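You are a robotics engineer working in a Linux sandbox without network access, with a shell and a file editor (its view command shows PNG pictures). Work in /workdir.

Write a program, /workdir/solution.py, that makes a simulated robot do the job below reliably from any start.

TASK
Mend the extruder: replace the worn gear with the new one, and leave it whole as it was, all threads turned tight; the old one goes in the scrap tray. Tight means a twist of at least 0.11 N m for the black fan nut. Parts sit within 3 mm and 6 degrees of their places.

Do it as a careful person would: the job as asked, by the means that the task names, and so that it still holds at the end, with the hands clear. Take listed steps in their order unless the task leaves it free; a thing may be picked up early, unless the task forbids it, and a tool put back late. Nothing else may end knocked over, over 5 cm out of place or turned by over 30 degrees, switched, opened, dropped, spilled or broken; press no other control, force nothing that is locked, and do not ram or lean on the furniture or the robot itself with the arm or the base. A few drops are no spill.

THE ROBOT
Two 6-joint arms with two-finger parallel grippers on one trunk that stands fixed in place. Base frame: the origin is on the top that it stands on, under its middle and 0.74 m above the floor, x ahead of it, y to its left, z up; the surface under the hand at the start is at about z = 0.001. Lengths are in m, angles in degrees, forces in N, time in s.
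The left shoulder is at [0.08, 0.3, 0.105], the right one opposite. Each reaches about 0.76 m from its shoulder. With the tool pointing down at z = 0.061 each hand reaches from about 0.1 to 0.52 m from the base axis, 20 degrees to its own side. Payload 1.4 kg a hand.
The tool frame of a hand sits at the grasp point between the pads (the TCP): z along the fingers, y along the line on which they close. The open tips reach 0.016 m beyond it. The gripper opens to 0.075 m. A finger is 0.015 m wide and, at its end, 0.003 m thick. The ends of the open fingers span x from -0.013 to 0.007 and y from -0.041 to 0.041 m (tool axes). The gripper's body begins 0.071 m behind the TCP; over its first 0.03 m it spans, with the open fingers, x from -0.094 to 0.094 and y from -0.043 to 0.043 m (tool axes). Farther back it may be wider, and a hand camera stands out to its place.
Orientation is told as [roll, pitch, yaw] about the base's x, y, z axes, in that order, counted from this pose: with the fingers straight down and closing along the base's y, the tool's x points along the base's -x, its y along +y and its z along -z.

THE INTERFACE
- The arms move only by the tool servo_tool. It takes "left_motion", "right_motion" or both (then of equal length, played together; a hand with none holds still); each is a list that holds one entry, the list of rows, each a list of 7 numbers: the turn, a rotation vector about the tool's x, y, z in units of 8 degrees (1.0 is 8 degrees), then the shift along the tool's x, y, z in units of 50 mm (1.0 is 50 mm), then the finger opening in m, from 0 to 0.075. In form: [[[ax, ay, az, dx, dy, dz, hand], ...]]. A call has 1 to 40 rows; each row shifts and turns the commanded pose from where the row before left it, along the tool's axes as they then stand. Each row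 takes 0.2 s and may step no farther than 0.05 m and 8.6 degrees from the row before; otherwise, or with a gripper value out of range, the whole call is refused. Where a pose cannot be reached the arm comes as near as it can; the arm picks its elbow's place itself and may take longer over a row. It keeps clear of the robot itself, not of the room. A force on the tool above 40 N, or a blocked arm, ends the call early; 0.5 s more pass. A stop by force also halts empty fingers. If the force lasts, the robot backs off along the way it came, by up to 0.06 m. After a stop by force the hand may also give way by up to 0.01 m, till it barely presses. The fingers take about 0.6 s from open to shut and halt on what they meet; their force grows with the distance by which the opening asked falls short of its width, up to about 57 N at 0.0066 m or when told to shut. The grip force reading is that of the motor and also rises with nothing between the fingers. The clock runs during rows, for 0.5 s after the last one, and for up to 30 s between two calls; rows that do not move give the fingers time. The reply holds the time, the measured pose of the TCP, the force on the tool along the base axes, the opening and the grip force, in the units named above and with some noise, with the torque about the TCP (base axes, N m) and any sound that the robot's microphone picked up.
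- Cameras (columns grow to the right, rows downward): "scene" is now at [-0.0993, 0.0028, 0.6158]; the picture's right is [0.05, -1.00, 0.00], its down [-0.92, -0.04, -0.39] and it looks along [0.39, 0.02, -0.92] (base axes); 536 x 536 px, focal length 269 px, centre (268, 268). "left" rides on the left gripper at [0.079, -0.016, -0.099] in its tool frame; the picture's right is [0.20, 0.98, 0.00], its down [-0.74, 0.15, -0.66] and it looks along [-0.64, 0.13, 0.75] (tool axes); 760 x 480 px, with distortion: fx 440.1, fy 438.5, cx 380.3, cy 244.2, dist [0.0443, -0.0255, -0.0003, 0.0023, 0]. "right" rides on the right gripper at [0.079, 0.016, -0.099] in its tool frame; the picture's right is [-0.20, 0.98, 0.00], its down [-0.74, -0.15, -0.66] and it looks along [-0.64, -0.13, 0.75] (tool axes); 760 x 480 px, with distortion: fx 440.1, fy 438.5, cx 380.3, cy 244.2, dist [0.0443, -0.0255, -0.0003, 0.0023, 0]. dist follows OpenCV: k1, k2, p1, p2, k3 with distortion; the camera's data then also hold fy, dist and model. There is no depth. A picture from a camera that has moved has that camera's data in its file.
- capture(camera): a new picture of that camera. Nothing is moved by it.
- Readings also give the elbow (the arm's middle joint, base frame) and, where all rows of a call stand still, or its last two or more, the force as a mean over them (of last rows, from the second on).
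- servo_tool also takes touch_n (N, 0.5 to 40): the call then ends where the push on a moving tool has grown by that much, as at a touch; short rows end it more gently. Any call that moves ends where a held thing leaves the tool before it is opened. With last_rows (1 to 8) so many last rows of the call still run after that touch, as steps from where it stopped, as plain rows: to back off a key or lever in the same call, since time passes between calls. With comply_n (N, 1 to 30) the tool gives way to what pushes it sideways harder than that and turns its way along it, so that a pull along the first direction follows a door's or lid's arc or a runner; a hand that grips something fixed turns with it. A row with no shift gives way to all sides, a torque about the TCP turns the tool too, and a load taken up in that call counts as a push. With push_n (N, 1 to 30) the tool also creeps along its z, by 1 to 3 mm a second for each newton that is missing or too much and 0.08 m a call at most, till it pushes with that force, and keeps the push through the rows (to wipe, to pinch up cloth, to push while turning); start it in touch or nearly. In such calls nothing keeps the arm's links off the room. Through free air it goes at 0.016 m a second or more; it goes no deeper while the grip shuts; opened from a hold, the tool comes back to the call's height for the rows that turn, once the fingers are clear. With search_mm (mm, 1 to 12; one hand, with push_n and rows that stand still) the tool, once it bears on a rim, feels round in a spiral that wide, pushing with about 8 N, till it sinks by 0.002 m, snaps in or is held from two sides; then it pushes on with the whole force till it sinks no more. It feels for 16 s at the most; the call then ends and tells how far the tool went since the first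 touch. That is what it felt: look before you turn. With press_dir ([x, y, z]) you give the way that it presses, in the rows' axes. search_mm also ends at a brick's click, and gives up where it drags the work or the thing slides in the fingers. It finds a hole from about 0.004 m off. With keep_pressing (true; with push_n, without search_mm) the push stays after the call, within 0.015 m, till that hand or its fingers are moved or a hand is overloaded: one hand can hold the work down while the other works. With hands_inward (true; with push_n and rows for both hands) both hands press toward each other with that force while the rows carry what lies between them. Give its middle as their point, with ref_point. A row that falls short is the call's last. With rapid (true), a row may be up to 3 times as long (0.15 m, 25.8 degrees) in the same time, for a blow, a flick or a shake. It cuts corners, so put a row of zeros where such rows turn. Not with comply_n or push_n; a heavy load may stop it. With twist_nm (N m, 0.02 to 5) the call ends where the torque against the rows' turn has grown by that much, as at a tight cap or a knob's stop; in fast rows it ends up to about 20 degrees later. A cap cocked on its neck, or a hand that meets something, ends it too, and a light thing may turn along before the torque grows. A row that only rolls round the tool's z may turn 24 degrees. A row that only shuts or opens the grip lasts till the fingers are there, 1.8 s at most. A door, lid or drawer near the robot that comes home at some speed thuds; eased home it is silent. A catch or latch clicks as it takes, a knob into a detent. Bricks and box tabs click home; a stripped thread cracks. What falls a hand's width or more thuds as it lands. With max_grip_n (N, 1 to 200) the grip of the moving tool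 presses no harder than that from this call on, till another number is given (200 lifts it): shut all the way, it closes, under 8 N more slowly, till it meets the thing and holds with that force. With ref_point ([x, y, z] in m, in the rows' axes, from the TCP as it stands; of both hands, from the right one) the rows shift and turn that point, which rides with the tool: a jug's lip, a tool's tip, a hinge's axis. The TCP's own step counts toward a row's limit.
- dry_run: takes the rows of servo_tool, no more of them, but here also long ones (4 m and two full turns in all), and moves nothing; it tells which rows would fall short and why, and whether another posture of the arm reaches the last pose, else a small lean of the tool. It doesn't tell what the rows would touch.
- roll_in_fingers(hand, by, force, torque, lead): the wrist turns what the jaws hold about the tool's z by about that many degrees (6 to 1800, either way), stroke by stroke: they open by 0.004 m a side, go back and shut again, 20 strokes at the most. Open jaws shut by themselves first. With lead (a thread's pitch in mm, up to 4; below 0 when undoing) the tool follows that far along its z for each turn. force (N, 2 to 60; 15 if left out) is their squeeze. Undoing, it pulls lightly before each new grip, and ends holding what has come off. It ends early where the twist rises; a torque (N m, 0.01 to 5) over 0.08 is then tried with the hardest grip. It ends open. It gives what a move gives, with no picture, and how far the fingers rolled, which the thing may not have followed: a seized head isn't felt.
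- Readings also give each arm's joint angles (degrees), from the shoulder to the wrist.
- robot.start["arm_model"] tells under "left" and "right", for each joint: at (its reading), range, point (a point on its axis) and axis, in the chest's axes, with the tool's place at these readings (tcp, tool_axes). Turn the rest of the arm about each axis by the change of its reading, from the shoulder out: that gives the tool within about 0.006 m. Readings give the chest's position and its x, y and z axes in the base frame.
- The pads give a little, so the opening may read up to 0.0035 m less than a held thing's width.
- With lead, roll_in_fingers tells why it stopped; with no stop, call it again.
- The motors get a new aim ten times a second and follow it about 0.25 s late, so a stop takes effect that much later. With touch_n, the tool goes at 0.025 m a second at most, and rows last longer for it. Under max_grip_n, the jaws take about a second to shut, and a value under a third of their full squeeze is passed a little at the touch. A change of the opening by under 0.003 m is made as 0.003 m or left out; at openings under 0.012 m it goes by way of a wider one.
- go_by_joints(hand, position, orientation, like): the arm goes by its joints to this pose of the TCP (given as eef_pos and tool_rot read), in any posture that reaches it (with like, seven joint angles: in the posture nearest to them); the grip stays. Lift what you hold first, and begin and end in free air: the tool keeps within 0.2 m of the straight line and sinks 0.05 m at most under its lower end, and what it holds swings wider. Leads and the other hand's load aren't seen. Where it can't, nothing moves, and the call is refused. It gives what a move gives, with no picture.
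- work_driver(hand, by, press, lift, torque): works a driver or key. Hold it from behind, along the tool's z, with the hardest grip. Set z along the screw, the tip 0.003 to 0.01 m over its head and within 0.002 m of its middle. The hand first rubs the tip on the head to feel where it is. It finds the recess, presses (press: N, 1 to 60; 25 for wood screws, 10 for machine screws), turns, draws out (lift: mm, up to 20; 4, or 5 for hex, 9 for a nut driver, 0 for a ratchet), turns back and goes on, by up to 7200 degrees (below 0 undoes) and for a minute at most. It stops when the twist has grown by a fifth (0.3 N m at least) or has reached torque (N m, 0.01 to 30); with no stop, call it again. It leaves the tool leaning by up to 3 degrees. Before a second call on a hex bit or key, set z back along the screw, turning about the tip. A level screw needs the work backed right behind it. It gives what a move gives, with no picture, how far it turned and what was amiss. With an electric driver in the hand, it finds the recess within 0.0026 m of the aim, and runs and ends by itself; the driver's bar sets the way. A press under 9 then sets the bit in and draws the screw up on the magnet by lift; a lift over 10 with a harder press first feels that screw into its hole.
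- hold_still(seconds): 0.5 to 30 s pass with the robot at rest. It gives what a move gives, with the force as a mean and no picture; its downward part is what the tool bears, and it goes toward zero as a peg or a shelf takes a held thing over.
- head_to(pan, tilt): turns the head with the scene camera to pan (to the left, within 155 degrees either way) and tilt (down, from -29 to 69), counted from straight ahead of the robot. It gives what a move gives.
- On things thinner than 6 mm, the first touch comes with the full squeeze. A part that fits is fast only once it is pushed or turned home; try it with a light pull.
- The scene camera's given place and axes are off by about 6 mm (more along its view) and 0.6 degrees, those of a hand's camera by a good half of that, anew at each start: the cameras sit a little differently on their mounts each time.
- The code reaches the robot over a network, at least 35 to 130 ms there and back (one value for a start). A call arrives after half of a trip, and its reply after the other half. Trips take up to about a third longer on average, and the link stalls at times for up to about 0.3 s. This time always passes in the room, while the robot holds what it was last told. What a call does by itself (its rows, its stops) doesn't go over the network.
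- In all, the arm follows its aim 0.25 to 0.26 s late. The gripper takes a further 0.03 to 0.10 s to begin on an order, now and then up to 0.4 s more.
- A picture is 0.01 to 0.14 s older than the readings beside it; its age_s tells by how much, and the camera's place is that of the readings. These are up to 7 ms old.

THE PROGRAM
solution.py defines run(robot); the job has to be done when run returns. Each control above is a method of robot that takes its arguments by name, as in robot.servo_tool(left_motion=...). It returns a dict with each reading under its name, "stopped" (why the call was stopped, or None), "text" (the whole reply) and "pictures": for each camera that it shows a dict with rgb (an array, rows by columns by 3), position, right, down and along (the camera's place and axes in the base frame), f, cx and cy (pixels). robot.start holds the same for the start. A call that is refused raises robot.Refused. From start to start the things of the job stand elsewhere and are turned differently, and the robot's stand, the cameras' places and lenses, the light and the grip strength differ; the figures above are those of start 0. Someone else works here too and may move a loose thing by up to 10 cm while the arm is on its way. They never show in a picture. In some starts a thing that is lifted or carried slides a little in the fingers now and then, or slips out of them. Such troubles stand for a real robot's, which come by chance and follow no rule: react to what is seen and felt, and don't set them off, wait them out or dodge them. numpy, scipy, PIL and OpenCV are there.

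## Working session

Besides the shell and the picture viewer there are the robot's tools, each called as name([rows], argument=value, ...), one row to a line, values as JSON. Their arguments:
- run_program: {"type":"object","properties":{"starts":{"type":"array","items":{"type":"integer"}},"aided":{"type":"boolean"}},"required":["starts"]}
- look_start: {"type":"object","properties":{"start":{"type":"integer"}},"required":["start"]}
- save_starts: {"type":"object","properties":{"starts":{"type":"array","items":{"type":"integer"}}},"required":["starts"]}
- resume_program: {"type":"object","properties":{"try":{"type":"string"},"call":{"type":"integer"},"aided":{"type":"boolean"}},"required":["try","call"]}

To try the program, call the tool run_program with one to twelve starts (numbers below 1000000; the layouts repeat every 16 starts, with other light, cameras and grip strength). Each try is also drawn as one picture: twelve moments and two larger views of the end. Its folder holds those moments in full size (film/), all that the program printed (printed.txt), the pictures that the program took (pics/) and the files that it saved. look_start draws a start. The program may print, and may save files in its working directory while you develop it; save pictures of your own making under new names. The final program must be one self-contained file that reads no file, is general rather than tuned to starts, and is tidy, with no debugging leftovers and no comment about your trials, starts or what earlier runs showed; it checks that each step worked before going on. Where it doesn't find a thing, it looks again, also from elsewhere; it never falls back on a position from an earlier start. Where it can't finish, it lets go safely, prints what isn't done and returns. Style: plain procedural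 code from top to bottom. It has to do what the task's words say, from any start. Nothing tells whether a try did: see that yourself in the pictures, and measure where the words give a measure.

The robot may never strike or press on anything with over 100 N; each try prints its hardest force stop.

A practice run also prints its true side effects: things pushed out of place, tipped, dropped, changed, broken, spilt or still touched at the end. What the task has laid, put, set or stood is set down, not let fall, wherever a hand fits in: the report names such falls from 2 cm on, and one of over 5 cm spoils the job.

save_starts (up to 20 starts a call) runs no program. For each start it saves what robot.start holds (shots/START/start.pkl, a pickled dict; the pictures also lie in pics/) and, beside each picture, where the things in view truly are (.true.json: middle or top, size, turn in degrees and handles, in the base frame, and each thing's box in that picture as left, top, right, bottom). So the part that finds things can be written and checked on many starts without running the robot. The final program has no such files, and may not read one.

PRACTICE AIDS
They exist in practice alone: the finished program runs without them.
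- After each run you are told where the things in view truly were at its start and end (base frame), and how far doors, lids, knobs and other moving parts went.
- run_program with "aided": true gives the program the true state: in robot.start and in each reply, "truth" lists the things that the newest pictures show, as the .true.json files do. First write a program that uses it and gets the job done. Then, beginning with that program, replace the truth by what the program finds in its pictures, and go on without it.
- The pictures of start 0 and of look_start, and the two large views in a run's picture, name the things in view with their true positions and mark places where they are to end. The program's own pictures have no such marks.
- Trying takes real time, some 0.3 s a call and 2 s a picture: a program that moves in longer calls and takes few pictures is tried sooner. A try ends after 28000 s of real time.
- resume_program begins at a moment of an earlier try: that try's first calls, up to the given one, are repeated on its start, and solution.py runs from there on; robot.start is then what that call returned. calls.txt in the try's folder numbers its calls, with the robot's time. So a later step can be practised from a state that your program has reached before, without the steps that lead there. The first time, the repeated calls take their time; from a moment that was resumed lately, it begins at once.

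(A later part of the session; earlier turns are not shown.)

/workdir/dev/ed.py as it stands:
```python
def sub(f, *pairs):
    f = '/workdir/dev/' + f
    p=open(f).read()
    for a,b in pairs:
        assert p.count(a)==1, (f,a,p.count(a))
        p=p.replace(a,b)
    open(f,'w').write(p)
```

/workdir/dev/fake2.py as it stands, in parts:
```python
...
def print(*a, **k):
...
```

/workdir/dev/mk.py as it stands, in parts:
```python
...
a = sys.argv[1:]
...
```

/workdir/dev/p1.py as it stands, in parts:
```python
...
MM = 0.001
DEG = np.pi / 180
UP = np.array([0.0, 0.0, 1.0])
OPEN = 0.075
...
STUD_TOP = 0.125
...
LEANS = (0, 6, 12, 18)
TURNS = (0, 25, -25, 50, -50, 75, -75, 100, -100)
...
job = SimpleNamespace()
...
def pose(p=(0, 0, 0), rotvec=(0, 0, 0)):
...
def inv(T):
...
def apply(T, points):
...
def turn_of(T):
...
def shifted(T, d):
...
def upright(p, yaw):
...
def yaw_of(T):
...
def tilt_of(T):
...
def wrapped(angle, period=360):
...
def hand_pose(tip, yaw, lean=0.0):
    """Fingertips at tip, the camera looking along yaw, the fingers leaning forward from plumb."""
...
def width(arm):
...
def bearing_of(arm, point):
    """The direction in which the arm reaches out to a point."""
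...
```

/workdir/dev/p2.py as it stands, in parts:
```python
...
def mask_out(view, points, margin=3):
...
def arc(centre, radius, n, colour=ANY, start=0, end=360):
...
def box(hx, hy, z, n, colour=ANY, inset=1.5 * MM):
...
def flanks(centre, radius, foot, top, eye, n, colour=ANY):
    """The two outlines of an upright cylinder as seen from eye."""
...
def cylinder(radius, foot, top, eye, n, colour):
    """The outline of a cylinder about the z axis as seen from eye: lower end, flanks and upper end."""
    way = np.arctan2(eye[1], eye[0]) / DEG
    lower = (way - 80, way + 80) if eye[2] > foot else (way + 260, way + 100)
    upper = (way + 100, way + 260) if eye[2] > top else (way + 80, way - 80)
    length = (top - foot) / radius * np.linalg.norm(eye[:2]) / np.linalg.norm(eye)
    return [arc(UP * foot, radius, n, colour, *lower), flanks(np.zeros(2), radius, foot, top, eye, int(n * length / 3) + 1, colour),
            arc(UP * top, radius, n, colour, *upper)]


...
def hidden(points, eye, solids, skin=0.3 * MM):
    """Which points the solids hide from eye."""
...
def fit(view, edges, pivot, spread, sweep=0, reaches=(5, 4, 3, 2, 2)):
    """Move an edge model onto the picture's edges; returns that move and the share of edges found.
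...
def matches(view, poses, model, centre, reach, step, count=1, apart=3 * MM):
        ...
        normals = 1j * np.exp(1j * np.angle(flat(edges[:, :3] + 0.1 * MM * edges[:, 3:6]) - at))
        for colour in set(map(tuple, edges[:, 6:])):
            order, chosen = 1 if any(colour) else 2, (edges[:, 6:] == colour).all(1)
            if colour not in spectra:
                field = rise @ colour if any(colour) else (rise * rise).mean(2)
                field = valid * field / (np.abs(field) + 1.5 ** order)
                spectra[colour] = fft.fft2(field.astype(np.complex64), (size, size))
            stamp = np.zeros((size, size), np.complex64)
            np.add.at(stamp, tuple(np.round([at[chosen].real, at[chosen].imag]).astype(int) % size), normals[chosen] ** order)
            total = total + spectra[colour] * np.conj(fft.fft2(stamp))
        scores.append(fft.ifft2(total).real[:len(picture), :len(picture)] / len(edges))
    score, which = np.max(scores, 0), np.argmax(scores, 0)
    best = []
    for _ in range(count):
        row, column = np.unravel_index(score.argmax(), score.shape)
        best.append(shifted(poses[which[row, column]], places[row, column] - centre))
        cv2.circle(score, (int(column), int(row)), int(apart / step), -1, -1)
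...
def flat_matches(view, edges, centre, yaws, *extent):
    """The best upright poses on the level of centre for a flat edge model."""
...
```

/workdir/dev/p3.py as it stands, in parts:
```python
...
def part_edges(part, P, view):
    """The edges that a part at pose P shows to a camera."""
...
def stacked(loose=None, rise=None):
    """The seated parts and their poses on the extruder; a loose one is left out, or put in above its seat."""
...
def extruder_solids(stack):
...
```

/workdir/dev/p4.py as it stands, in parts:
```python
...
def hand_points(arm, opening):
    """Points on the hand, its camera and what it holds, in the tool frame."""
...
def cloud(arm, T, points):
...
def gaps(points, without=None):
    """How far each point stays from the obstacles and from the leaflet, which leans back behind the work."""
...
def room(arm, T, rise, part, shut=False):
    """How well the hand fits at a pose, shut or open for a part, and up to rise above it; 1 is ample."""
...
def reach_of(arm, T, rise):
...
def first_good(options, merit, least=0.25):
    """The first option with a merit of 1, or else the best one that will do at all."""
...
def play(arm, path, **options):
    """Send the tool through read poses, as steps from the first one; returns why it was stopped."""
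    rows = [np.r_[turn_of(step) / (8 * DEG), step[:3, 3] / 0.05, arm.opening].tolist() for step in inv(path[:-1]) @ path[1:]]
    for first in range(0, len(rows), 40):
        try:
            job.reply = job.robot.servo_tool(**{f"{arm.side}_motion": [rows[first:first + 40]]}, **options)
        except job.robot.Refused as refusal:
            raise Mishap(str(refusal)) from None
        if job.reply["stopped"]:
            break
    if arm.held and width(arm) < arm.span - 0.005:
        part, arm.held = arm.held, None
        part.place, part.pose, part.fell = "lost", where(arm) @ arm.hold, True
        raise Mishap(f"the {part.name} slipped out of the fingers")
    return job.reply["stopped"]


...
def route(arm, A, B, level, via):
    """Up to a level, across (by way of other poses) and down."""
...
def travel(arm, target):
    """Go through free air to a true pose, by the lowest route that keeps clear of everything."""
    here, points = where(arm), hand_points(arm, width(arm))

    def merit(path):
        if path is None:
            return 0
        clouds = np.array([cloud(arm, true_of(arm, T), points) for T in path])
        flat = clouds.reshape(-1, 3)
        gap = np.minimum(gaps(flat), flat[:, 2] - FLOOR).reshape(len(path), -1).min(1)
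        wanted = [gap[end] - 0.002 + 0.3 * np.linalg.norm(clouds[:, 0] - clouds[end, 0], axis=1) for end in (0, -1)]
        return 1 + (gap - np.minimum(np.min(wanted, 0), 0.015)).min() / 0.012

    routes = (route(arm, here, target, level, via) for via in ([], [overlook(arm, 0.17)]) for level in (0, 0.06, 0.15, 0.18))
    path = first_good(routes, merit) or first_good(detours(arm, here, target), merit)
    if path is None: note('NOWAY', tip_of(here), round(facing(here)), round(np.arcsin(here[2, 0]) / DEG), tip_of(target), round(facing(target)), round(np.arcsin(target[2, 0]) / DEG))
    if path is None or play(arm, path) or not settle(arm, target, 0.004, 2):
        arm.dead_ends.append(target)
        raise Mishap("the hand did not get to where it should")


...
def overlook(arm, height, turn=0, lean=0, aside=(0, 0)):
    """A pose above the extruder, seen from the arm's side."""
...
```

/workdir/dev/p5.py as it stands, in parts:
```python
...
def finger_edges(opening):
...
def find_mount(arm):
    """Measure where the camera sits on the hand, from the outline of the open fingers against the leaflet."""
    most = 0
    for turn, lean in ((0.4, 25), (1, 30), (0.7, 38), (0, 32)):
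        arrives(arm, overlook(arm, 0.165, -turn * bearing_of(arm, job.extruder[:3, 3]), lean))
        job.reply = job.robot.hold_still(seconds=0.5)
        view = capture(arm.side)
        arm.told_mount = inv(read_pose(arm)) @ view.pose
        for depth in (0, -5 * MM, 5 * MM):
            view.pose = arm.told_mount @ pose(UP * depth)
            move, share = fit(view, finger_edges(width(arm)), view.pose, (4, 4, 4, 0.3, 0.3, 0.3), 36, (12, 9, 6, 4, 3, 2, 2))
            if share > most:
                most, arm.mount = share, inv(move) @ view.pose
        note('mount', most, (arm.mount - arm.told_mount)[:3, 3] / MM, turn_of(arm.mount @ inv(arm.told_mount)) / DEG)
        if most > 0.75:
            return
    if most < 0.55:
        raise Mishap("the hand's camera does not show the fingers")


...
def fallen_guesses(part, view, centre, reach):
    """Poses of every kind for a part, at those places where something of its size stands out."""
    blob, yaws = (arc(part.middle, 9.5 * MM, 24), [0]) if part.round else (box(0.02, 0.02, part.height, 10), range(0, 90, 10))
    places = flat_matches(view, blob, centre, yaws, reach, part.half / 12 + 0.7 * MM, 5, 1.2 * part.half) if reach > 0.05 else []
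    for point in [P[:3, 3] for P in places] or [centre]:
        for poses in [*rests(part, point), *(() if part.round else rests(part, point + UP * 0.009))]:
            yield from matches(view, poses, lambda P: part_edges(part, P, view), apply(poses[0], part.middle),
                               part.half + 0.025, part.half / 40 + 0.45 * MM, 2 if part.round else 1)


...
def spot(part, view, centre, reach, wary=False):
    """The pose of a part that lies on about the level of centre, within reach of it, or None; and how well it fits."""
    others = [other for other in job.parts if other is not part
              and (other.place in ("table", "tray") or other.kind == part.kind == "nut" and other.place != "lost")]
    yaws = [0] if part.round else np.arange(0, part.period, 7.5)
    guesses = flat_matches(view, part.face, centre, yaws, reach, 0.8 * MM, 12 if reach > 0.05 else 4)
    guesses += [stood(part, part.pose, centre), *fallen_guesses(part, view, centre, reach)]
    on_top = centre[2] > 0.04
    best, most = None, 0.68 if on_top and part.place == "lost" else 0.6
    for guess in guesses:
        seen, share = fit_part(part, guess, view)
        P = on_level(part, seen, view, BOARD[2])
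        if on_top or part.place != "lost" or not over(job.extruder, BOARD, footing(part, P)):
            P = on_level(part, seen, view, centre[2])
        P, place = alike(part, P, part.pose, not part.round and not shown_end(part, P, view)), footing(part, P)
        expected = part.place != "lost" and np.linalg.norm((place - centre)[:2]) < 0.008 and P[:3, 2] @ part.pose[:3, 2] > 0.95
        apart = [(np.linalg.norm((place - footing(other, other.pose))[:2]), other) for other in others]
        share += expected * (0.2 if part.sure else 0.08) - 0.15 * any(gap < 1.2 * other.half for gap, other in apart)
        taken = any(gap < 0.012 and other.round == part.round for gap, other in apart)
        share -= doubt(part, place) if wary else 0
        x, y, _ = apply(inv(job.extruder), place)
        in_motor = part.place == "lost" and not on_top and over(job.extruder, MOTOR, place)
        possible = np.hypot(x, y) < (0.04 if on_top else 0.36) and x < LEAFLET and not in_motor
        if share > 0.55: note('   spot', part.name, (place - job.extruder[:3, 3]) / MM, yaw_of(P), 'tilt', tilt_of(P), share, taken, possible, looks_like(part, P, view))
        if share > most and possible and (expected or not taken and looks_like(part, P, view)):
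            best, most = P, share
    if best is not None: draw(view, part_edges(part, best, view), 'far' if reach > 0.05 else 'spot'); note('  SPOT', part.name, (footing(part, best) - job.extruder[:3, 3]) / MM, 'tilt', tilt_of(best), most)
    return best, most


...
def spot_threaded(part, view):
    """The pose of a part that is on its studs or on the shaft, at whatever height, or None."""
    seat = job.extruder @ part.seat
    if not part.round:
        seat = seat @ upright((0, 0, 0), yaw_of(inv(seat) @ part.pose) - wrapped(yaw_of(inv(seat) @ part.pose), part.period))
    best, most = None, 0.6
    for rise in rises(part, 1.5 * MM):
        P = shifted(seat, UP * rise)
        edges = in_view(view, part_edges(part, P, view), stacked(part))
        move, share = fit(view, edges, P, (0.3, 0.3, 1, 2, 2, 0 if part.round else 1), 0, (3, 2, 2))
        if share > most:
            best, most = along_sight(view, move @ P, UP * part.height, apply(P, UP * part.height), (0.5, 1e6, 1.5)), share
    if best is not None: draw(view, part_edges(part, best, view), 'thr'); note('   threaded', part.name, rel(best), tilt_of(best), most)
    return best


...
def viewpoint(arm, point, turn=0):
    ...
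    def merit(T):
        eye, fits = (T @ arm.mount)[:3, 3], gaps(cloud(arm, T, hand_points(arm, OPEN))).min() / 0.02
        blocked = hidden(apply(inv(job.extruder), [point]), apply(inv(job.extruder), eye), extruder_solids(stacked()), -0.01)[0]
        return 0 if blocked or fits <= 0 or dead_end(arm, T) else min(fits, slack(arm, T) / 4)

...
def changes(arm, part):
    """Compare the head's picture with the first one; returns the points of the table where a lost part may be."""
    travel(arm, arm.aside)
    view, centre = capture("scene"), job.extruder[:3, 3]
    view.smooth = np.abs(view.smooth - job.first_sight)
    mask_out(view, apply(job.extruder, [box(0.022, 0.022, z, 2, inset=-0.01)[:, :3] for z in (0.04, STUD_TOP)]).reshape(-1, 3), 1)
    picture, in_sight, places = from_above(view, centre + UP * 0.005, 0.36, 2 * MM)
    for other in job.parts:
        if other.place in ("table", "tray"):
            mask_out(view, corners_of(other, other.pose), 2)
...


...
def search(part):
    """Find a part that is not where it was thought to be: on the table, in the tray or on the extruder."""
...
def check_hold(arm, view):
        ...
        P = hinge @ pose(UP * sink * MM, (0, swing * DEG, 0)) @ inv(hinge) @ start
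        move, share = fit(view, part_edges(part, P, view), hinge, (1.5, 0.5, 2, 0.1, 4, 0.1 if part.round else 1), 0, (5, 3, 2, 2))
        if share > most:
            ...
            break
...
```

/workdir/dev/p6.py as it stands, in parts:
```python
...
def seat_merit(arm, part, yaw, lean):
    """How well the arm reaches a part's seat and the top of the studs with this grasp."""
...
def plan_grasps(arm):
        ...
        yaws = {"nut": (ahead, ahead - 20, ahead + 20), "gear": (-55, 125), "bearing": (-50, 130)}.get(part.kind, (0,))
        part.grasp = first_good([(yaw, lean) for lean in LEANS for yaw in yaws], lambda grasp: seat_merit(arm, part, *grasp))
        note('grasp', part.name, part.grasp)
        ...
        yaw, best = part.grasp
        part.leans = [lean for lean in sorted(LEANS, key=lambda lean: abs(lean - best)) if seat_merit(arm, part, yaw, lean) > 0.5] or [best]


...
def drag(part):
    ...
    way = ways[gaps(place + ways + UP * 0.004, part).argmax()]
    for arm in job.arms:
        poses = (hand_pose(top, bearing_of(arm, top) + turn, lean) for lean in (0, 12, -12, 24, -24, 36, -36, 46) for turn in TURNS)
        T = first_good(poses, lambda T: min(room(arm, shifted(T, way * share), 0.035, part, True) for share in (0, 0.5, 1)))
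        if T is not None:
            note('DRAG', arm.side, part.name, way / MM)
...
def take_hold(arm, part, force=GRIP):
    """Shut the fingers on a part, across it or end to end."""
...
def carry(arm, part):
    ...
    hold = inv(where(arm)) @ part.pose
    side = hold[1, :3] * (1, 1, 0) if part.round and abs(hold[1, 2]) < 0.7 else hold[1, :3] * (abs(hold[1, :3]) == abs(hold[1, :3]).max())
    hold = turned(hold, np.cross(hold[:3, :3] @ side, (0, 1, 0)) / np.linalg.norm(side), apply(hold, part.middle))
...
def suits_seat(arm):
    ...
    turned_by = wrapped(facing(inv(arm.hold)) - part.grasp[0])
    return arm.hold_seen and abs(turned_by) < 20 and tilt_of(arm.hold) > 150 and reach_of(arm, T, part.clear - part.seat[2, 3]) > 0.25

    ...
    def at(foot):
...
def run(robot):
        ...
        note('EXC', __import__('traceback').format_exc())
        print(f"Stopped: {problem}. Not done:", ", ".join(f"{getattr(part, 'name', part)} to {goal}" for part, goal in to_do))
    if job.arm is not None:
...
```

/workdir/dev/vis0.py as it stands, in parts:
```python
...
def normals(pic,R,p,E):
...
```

```bash
cd /workdir/dev; cat > _e.py <<'EOF'
from ed import sub
import glob
def anysub(a,b):
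    hits=[f for f in ('p1.py','p2.py','p3.py','p4.py','p5.py','p6.py') if a in open(f).read()]
    assert len(hits)==1,(a,hits)
    sub(hits[0],(a,b))
anysub('''    length = (top - foot) / radius * np.linalg.norm(eye[:2]) / np.linalg.norm(eye)
    return [arc(UP * foot, radius, n, colour, *lower), flanks(np.zeros(2), radius, foot, top, eye, int(n * length / 3) + 1, colour),
            arc(UP * top, radius, n, colour, *upper)]''',
'''    length = (top - foot) / radius * np.linalg.norm(eye[:2]) / np.linalg.norm(eye)
    sides = flanks(np.zeros(2), radius, foot, top, eye, int(n * length / 3) + 1, colour)
    return [arc(UP * foot, radius, n, colour, *lower), sides, arc(UP * top, radius, n, colour, *upper)]''')
anysub('''            np.add.at(stamp, tuple(np.round([at[chosen].real, at[chosen].imag]).astype(int) % size), normals[chosen] ** order)''',
'''            cells = np.round([at[chosen].real, at[chosen].imag]).astype(int) % size
            np.add.at(stamp, tuple(cells), normals[chosen] ** order)''')
anysub('''    rows = [np.r_[turn_of(step) / (8 * DEG), step[:3, 3] / 0.05, arm.opening].tolist() for step in inv(path[:-1]) @ path[1:]]''',
'''    rows = [np.r_[turn_of(step) / (8 * DEG), step[:3, 3] / 0.05, arm.opening].tolist()
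            for step in inv(path[:-1]) @ path[1:]]''')
anysub('''    routes = (route(arm, here, target, level, via) for via in ([], [overlook(arm, 0.17)]) for level in (0, 0.06, 0.15, 0.18))''',
'''    routes = (route(arm, here, target, level, via)
              for via in ([], [overlook(arm, 0.17)]) for level in (0, 0.06, 0.15, 0.18))''')
anysub('''            move, share = fit(view, finger_edges(width(arm)), view.pose, (4, 4, 4, 0.3, 0.3, 0.3), 36, (12, 9, 6, 4, 3, 2, 2))''',
'''            move, share = fit(view, finger_edges(width(arm)), view.pose, (4, 4, 4, 0.3, 0.3, 0.3), 36,
                              (12, 9, 6, 4, 3, 2, 2))''')
anysub('''    blob, yaws = (arc(part.middle, 9.5 * MM, 24), [0]) if part.round else (box(0.02, 0.02, part.height, 10), range(0, 90, 10))
    places = flat_matches(view, blob, centre, yaws, reach, part.half / 12 + 0.7 * MM, 5, 1.2 * part.half) if reach > 0.05 else []
    for point in [P[:3, 3] for P in places] or [centre]:
''','''    points = [centre]
    if reach > 0.05:
        blob = arc(part.middle, 9.5 * MM, 24) if part.round else box(0.02, 0.02, part.height, 10)
        yaws, step = [0] if part.round else range(0, 90, 10), part.half / 12 + 0.7 * MM
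        points = [P[:3, 3] for P in flat_matches(view, blob, centre, yaws, reach, step, 5, 1.2 * part.half)]
    for point in points:
''')
anysub('''        expected = part.place != "lost" and np.linalg.norm((place - centre)[:2]) < 0.008 and P[:3, 2] @ part.pose[:3, 2] > 0.95''',
'''        unmoved = np.linalg.norm((place - centre)[:2]) < 0.008 and P[:3, 2] @ part.pose[:3, 2] > 0.95
        expected = unmoved and part.place != "lost"''')
anysub('''        seat = seat @ upright((0, 0, 0), yaw_of(inv(seat) @ part.pose) - wrapped(yaw_of(inv(seat) @ part.pose), part.period))''',
'''        spin = yaw_of(inv(seat) @ part.pose)
        seat = seat @ upright((0, 0, 0), spin - wrapped(spin, part.period))''')
anysub('''        eye, fits = (T @ arm.mount)[:3, 3], gaps(cloud(arm, T, hand_points(arm, OPEN))).min() / 0.02
        blocked = hidden(apply(inv(job.extruder), [point]), apply(inv(job.extruder), eye), extruder_solids(stacked()), -0.01)[0]
''','''        fits = gaps(cloud(arm, T, hand_points(arm, OPEN))).min() / 0.02
        seen, eye = apply(inv(job.extruder), [point, (T @ arm.mount)[:3, 3]])
        blocked = hidden(seen[None], eye, extruder_solids(stacked()), -0.01)[0]
''')
anysub('''    mask_out(view, apply(job.extruder, [box(0.022, 0.022, z, 2, inset=-0.01)[:, :3] for z in (0.04, STUD_TOP)]).reshape(-1, 3), 1)''',
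'''    tower = np.vstack([box(0.022, 0.022, z, 2, inset=-0.01)[:, :3] for z in (0.04, STUD_TOP)])
    mask_out(view, apply(job.extruder, tower), 1)''')
anysub('''        move, share = fit(view, part_edges(part, P, view), hinge, (1.5, 0.5, 2, 0.1, 4, 0.1 if part.round else 1), 0, (5, 3, 2, 2))''',
'''        spread = (1.5, 0.5, 2, 0.1, 4, 0.1 if part.round else 1)
        move, share = fit(view, part_edges(part, P, view), hinge, spread, 0, (5, 3, 2, 2))''')
anysub('''        part.grasp = first_good([(yaw, lean) for lean in LEANS for yaw in yaws], lambda grasp: seat_merit(arm, part, *grasp))''',
'''        grasps = [(yaw, lean) for lean in LEANS for yaw in yaws]
        part.grasp = first_good(grasps, lambda grasp: seat_merit(arm, part, *grasp))''')
anysub('''        part.leans = [lean for lean in sorted(LEANS, key=lambda lean: abs(lean - best)) if seat_merit(arm, part, yaw, lean) > 0.5] or [best]''',
'''        leans = sorted(LEANS, key=lambda lean: abs(lean - best))
        part.leans = [lean for lean in leans if seat_merit(arm, part, yaw, lean) > 0.5] or [best]''')
anysub('''    for arm in job.arms:
        poses = (hand_pose(top, bearing_of(arm, top) + turn, lean) for lean in (0, 12, -12, 24, -24, 36, -36, 46) for turn in TURNS)
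        T = first_good(poses, lambda T: min(room(arm, shifted(T, way * share), 0.035, part, True) for share in (0, 0.5, 1)))''',
'''    for arm in job.arms:
        poses = (hand_pose(top, bearing_of(arm, top) + turn, lean)
                 for lean in (0, 12, -12, 24, -24, 36, -36, 46) for turn in TURNS)
        T = first_good(poses, lambda T: min(room(arm, shifted(T, way * s), 0.035, part, True) for s in (0, 0.5, 1)))''')
anysub('''    side = hold[1, :3] * (1, 1, 0) if part.round and abs(hold[1, 2]) < 0.7 else hold[1, :3] * (abs(hold[1, :3]) == abs(hold[1, :3]).max())''',
'''    across = hold[1, :3]
    side = across * ((1, 1, 0) if part.round and abs(across[2]) < 0.7 else abs(across) == abs(across).max())''')
anysub('''    return arm.hold_seen and abs(turned_by) < 20 and tilt_of(arm.hold) > 150 and reach_of(arm, T, part.clear - part.seat[2, 3]) > 0.25''',
'''    square = arm.hold_seen and abs(turned_by) < 20 and tilt_of(arm.hold) > 150
    return square and reach_of(arm, T, part.clear - part.seat[2, 3]) > 0.25''')
anysub('''        print(f"Stopped: {problem}. Not done:", ", ".join(f"{getattr(part, 'name', part)} to {goal}" for part, goal in to_do))''',
'''        left_undone = ", ".join(f"{getattr(part, 'name', part)} to {goal}" for part, goal in to_do)
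        print(f"Stopped: {problem}. Not done: {left_undone}.")''')
EOF
python3 _e.py; cd ..; python3 dev/mk.py final; awk 'length>120 {print FNR": "length}' solution.py | wc -l; awk 'length>124 {print FNR": "length}' solution.py
python3 - <<'EOF'
import ast,re
src=open('/workdir/solution.py').read()
t=ast.parse(src)
names=[n.name for n in t.body if isinstance(n,(ast.FunctionDef,ast.ClassDef))]
for n in t.body:
    if isinstance(n,ast.Assign):
        for x in ast.walk(n.targets[0]):
            if isinstance(x,ast.Name): names.append(x.id)
for n in names:
    if len(re.findall(r'\b'+n+r'\b',src))<2: print('unused',n)
for f in t.body:
    if isinstance(f,ast.FunctionDef):
        st={x.id for x in ast.walk(f) if isinstance(x,ast.Name) and isinstance(x.ctx,ast.Store)}
        ld={x.id for x in ast.walk(f) if isinstance(x,ast.Name) and isinstance(x.ctx,ast.Load)}
        ar={a.arg for a in f.args.args}
        u=(st|ar)-ld-{'_'}
        if u: print(f.name,u)
        sh=(st|ar)&set(names)
        if sh: print(f.name,'shadows',sh)
EOF
```

```text
1997 lines
9
unused run
unmasked shadows {'width'}
cylinder shadows {'lower'}
hidden shadows {'leave'}
contrast shadows {'steps'}
nearest_edges shadows {'steps'}
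along_sight shadows {'doubt'}
sight {'believed'}
sight shadows {'doubt'}
unscrew {'k'}
screw_on {'k'}
back_off shadows {'over'}
```

```bash
cd /workdir/dev; grep -n "believed" p5.py; grep -n "for k in range(45)" -A12 p6.py | head -50; cat e14.py e15.py e17.py e18.py
```

```text
119:    free, believed = view.free.copy(), view.pose
133:    note('sight', share, (tip_of(view.pose @ inv(arm.mount)) - tip_of(view.tool)) / MM, turn_of(view.pose @ inv(believed)) / DEG)
320:    for k in range(45):
321-        take_hold(arm, part)
322-        hold, level = inv(where(arm)) @ part.pose, tip_of(where(arm))[2]
323-        stroke(arm, part, end - STROKE, end, 3 * MM)
324-        state(arm, f'undo {k} rise %.1f' % ((tip_of(where(arm))[2] - level) / MM))
325-        if tip_of(where(arm))[2] - level > 2 * MM and not slide(arm, shifted(where(arm), UP * 4 * MM), touch_n=4):
326-            if tip_of(where(arm))[2] - level > 5 * MM:
327-                part.pose = where(arm) @ hold
328-                return
329-        swing_back(arm, part, end - STROKE, STROKE / 360)
330-    raise Mishap("a nut does not come off")
331-
332-
--
350:    for k in range(45):
351-        take_hold(arm, part)
352-        stopped = stroke(arm, part, start, start - STROKE, -1.5 * MM, twist_nm=0.08)
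353-        twist, friction = reading(arm, "moment")[2], np.median(free_twists + [0.02])
354-        state(arm, f'do {k}')
355-        swing_back(arm, part, start, -STROKE / 360)
356-        if not stopped and twist < friction + 0.1:
357-            free_twists.append(twist)
358-        elif tighten(arm, part, friction):
359-            grip(arm, part.opening)
360-            slide(arm, shifted(where(arm), UP * 0.018))
361-            part.tight = check_extruder(arm, part) and part.place == "seat"
362-            return
# experiment: let go of the held part at random rows of carries
_play, _carry = play, carry
DBG.slip, DBG.slips, DBG.rng = None, 0, None
SLIP_P, SLIP_MAX = 0.4, 6
def carry(arm, part):
    _carry(arm, part)
    if DBG.rng is None: DBG.rng = np.random.default_rng(int(abs(job.extruder[0, 3]) * 1e7))
    DBG.slip = int(DBG.rng.integers(3, 50)) if DBG.rng.random() < SLIP_P and DBG.slips < SLIP_MAX and not getattr(part, 'slipped', 0) else None
def play(arm, path, **options):
    if arm.held and DBG.slip is not None and not options.get('search_mm'):
        if DBG.slip < len(path) - 1:
            k, DBG.slip = DBG.slip, None
            if k: _play(arm, path[:k + 1], **options)
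            held, arm.held = arm.held, None
            note('SLIP', held.name, rel(where(arm) @ arm.hold)); DBG.slips += 1; held.slipped = 1
            grip(arm, held.opening); job.reply = job.robot.hold_still(seconds=0.5); grip(arm, 0.0, GRIP); arm.held = held
            return _play(arm, [np.eye(4)] * 2)
        DBG.slip -= len(path) - 1
    return _play(arm, path, **options)
# experiment: drop parts beside the extruder or far off
_park, _thread_on = park, thread_on
def maybe_drop(arm, p):
    part = arm.held
    if DBG.rng.random() > p or getattr(part, 'slipped', 0) or DBG.slips >= SLIP_MAX or arm is not job.arms[0]: return
    DBG.slip = None
    def options():
        for _ in range(60):
            if part.round: point = apply(job.extruder, np.r_[DBG.rng.uniform((-.04, -.06), (.045, .06)), .135])
            else: point = np.r_[job.extruder[:2, 3] + DBG.rng.uniform((-.2, -.28), (.13, .28)), .06]
            if not over(job.extruder, (.033, .033), point): yield eased(arm, hand_pose(point, bearing_of(arm, point), 6))
    T = first_good(options(), lambda T: min(slack(arm, T) / 4, gaps(apply(T, hand_points(arm, .05))).min() / .012))
    travel(arm, T); DBG.slip = 0; play(arm, [np.eye(4)] * 3)
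def park(arm): maybe_drop(arm, .45 if arm.held.round else .2); _park(arm)
def thread_on(arm): maybe_drop(arm, .3 if arm.held.round else .15); _thread_on(arm)
SLIP_P, SLIP_MAX = 0.15, 5
# dev limit on a try's length
_search = search
def search(part):
    if job.reply['time_s'] > 3200: raise Trouble('dev time limit')
    _search(part)
# experiment: parts are left in awkward places, and later believed to be elsewhere (needs e14)
_park18, _plan_pick18 = park, plan_pick
def park(arm):
    part, rng = arm.held, DBG.rng
    if getattr(part, 'odd', 0) or getattr(part, 'slipped', 0) or not arm.hold_seen or arm is not job.arms[0] or part.kind == 'gear' or rng.random() > (1 if part.round else .45):
        return _park18(arm)
    part.odd, DBG.slip = 1, None
    size = part.half * (1 if part.round else 1.4)
    def options():
        tight = rng.random() < .65
        for k in range(300):
            point = np.r_[job.extruder[:2, 3] + (rng.uniform((-.095, -.07), (-.04, .07)) if tight and k < 60 else rng.uniform((-.11, -.13), (.11, .13))), FLOOR]
            if size + .006 < gaps(point[None] + UP * .003)[0] < size + .024 and not over(job.tray, TRAY, point):
                for lean in (0, 12, -12, 24, 34, 40):
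                    for turn in TURNS:
                        yield stood(part, hand_pose(point, bearing_of(arm, point) + turn, lean) @ arm.hold, point)
    arm.held = None
    P = first_good((P for P in options() if tilt_of(P) < 36), lambda P: room(arm, P @ inv(arm.hold), .04, part) * 3)
    arm.held = part
    if P is None: return _park18(arm)
    note('ODD', part.name, rel(P), tilt_of(P))
    travel(arm, shifted(P @ inv(arm.hold), UP * 0.022))
    lower(arm, shifted(P @ inv(arm.hold), UP * -0.012))
    release(arm, 'table'); part.pose = stood(part, flattened(part.pose, np.zeros(3)), footing(part, part.pose)); part.sure = True
    slide(arm, shifted(where(arm), UP * 0.035)); part.fake = True
def plan_pick(part):
    if getattr(part, 'fake', 0):
        part.fake = False
        d = np.linalg.norm(job.bare[:, :2] - part.pose[:2, 3], axis=1); e = np.linalg.norm(job.bare[:, :2] - job.extruder[:2, 3], axis=1)
        ok = job.bare[(d > .06) & (d < .11) & (job.bare[:, 3] > .03) & (gaps(job.bare[:, :3]) > .04) & (e > .11) & (job.bare[:, 0] > .2), :3]
        if len(ok): part.pose = stood(part, part.pose, ok[DBG.rng.integers(len(ok))]); note('FAKE', part.name, rel(part.pose))
        else: part.place = 'lost'; raise Mishap('fake')
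    return _plan_pick18(part)
SLIP_P, SLIP_MAX = 0.12, 2
```

```bash
cd /workdir/dev; cat > _e.py <<'EOF'
from ed import sub
import re
sub('p5.py',("    free, believed = view.free.copy(), view.pose\n","    free = view.free.copy()\n"),
 (", turn_of(view.pose @ inv(believed)) / DEG)",")"))
sub('p6.py',("    for k in range(45):\n        take_hold(arm, part)\n        hold, level","    for _ in range(45):\n        take_hold(arm, part)\n        hold, level"),
 ("f'undo {k} rise","f'undo {_} rise"),("    for k in range(45):\n        take_hold(arm, part)\n        stopped","    for _ in range(45):\n        take_hold(arm, part)\n        stopped"),("f'do {k}'","f'do {_}'"))
def infunc(f,name,old,new):
    s=open(f).read()
    m=re.search(r'\ndef '+name+r'\(.*?(?=\n\n\n|\Z)',s,re.S); assert m,(f,name)
    body=m.group(0); b2=re.sub(old,new,body); assert b2!=body
    open(f,'w').write(s.replace(body,b2)); print(b2)
infunc('p2.py','unmasked',r'\bwidth\b','columns'); infunc('p2.py','unmasked',r'\bheight\b','rows')
infunc('p2.py','cylinder',r'\blower\b(?! end)','near'); infunc('p2.py','cylinder',r'\bupper\b(?! end)','far')
infunc('p2.py','hidden',r'\bleave\b','leaves'); infunc('p2.py','hidden',r'\benter\b','enters')
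infunc('p2.py','contrast',r'\bsteps\b','tints'); infunc('p2.py','nearest_edges',r'\bsteps\b','tints')
infunc('p2.py','along_sight',r'\bdoubt\b','spread'); infunc('p5.py','sight',r'\bdoubt\b','spread')
infunc('p6.py','back_off',r'\bover\b','at_work')
EOF
python3 _e.py; (timeout 500 python3 fake.py "(0,4)" | tail -5); cd ..; mkdir -p bak/v019; cp dev/*.py bak/v019/
```

```text
def unmasked(view, uv):
    height, columns = view.free.shape
    at = np.clip(uv.round(), 0, (columns - 1, height - 1)).astype(int)
    return view.free[at[..., 1], at[..., 0]] > 0

def unmasked(view, uv):
    rows, columns = view.free.shape
    at = np.clip(uv.round(), 0, (columns - 1, rows - 1)).astype(int)
    return view.free[at[..., 1], at[..., 0]] > 0

def cylinder(radius, foot, top, eye, n, colour):
    """The outline of a cylinder about the z axis as seen from eye: lower end, flanks and upper end."""
    way = np.arctan2(eye[1], eye[0]) / DEG
    near = (way - 80, way + 80) if eye[2] > foot else (way + 260, way + 100)
    upper = (way + 100, way + 260) if eye[2] > top else (way + 80, way - 80)
    length = (top - foot) / radius * np.linalg.norm(eye[:2]) / np.linalg.norm(eye)
    sides = flanks(np.zeros(2), radius, foot, top, eye, int(n * length / 3) + 1, colour)
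    return [arc(UP * foot, radius, n, colour, *near), sides, arc(UP * top, radius, n, colour, *upper)]

def cylinder(radius, foot, top, eye, n, colour):
    """The outline of a cylinder about the z axis as seen from eye: lower end, flanks and upper end."""
    way = np.arctan2(eye[1], eye[0]) / DEG
    near = (way - 80, way + 80) if eye[2] > foot else (way + 260, way + 100)
    far = (way + 100, way + 260) if eye[2] > top else (way + 80, way - 80)
    length = (top - foot) / radius * np.linalg.norm(eye[:2]) / np.linalg.norm(eye)
    sides = flanks(np.zeros(2), radius, foot, top, eye, int(n * length / 3) + 1, colour)
    return [arc(UP * foot, radius, n, colour, *near), sides, arc(UP * top, radius, n, colour, *far)]

def hidden(points, eye, solids, skin=0.3 * MM):
    """Which points the solids hide from eye."""
    ray = eye - points + 1e-9
    out = np.zeros(len(points), bool)
    for x, y, foot, top, *size in solids:
        rel = points - (x, y, (foot + top) / 2)
        half = np.array([size[0], size[-1], (top - foot) / 2]) - skin
        ends = np.sort([(-half - rel) / ray, (half - rel) / ray], axis=0)
        enter, leaves = ends[0].max(1), ends[1].min(1)
        if len(size) == 1:
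            a, b = (ray[:, :2] ** 2).sum(1), (rel[:, :2] * ray[:, :2]).sum(1)
            root = np.sqrt(np.maximum(b * b - a * ((rel[:, :2] ** 2).sum(1) - half[0] ** 2), 0))
            enter, leaves = np.maximum(enter, (-b - root) / a), np.minimum(leaves, (-b + root) / a)
        out |= leaves > np.maximum(enter, 0)
    return out

def hidden(points, eye, solids, skin=0.3 * MM):
    """Which points the solids hide from eye."""
    ray = eye - points + 1e-9
    out = np.zeros(len(points), bool)
    for x, y, foot, top, *size in solids:
        rel = points - (x, y, (foot + top) / 2)
        half = np.array([size[0], size[-1], (top - foot) / 2]) - skin
        ends = np.sort([(-half - rel) / ray, (half - rel) / ray], axis=0)
        enters, leaves = ends[0].max(1), ends[1].min(1)
        if len(size) == 1:
            a, b = (ray[:, :2] ** 2).sum(1), (rel[:, :2] * ray[:, :2]).sum(1)
            root = np.sqrt(np.maximum(b * b - a * ((rel[:, :2] ** 2).sum(1) - half[0] ** 2), 0))
            enters, leaves = np.maximum(enters, (-b - root) / a), np.minimum(leaves, (-b + root) / a)
        out |= leaves > np.maximum(enters, 0)
    return out

def contrast(view, uv, normals, tints):
    """How strongly each edge point's colour step shows at its row of trial pixels."""
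    grid = uv.astype(np.float32)
    rise = sum(cv2.remap(view.slopes[k], grid, None, cv2.INTER_LINEAR) * normals[:, None, k:k + 1] for k in (0, 1))
    strength = np.where(tints.any(1)[:, None], (rise * tints[:, None]).sum(2), 0.6 * np.linalg.norm(rise, axis=2))
    return np.maximum(strength, 0) * unmasked(view, uv)

def nearest_edges(view, uv, normals, tints, reach):
    """The distance along its normal from each point to the best edge near it, and that edge's strength."""
    s = np.arange(-reach - 0.5, reach + 0.6, 0.5)
    r = contrast(view, uv[:, None] + s[:, None] * normals[:, None], normals, tints)
    peak = (r[:, 1:-1] >= r[:, :-2]) & (r[:, 1:-1] > r[:, 2:]) & (r[:, :-2] * r[:, 2:] > 0)
    merit = peak * np.sqrt(r[:, 1:-1]) * np.exp(-(s[1:-1] / reach) ** 2)
    i, k = np.arange(len(r)), merit.argmax(1) + 1
    a, b, c = r[i, k - 1], r[i, k], r[i, k + 1]
    return s[k] + 0.25 * (a - c) / np.minimum(a - 2 * b + c, -1e-6), b * (merit.max(1) > 0)

def along_sight(view, P, point, expected, spread):
    """Slide P along the line of sight through its point, nearer to where that point is expected.

    A picture tells a thing's direction well and its distance badly. spread is how far, in mm, the
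    expected place may be off level and in height, and how far the measured distance may be off.
    """
    seen = apply(P, point)
    ray = (seen - view.pose[:3, 3]) / np.linalg.norm(seen - view.pose[:3, 3])
    weights = 1 / np.array([spread[0], spread[0], spread[1]]) ** 2
    return shifted(P, ray * (weights * ray @ (expected - seen)) / (weights * ray @ ray + 1 / spread[2] ** 2))

def sight(arm, loose=None, rough=False):
    """Measure the hand's true pose against the extruder, on which a loose part may or may not be.

    Returns the picture, or None if it does not fit.
    """
    view = look(arm)
    free = view.free.copy()
    if arm.held:
        mask_out(view, corners_of(arm.held, view.tool @ arm.hold), 6)
    pivot = job.extruder @ pose(UP * max([0.07] + [P[2, 3] for _, P in stacked()]))
    if rough:
        align(view, pivot)
    spread = (1.5, 1.5, 1.5, *[1 if rough else 0.4] * 3)
    models = [extruder_edges(view, stacked(loose, rise)) for rise in [None, *(rises(loose, 2 * MM) if loose else [])]]
    fits = [fit(view, edges, pivot, spread, sweep, reaches) for edges in models
            for sweep, reaches in ((0, (9, 6, 4, 3, 2, 2)), (9, (6, 4, 3, 2, 2)))]
    merits = [share - 0.004 * np.sum(((move @ pivot - pivot)[:3, 3] / MM) ** 2) for move, share in fits]
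    move, share = fits[np.argmax(merits)]
    draw(view, moved(move, models[np.argmax(merits) // 2]), 'sight'); note('   shares', np.array([f[1] for f in fits]))
    view.pose, view.free = inv(move) @ view.pose, free
    note('sight', share, (tip_of(view.pose @ inv(arm.mount)) - tip_of(view.tool)) / MM)
    view.tool = view.pose @ inv(arm.mount)
    if share < 0.5:
        return None
    learn(arm, view.read, view.tool)
    return view

def back_off(arm):
    """After a mishap, draw the hand straight up; what does not come along is let go."""
    for _ in range(2):
        if not arm.held and width(arm) < OPEN - 0.01:
            grip(arm, max(arm.opening, width(arm) + 0.006))
        here = where(arm)
        at_work = np.linalg.norm((tip_of(here) - job.extruder[:3, 3])[:2]) < 0.05
        rise = max(HOVER + 0.012 - tip_of(here)[2], 0.003) if at_work else 0.03
        try:
            if not slide(arm, eased(arm, shifted(here, UP * rise)), touch_n=10):
                return
            if arm.held and at_work:
                release(arm, "lost")
        except Mishap as mishap:
            print(mishap)
4
   right
   sim 551s cpu 21s calls 261 pics 90 slack 2.7
   [(-55, 0), (-55, 0), (-50, 0), (0, 6), (0, 6), (0, 6), (0, 6), (108, 6), (108, 6), ('tray', 0)]
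   [(10, -110), (50, -110), (-50, -120), (100, -80), (-80, 100), (-70, -190), (-90, 10), (-90, 50)]
```

```bash
cd /workdir; sed -i 's/row of trial pixels/row of pixels/' dev/p2.py; cp dev/*.py bak/v019/; python3 dev/mk.py final; cp solution.py bak/v019/solution_final.py; grep -n -i "trial\|start [0-9]\|debug" solution.py
```

```text
1997 lines
```

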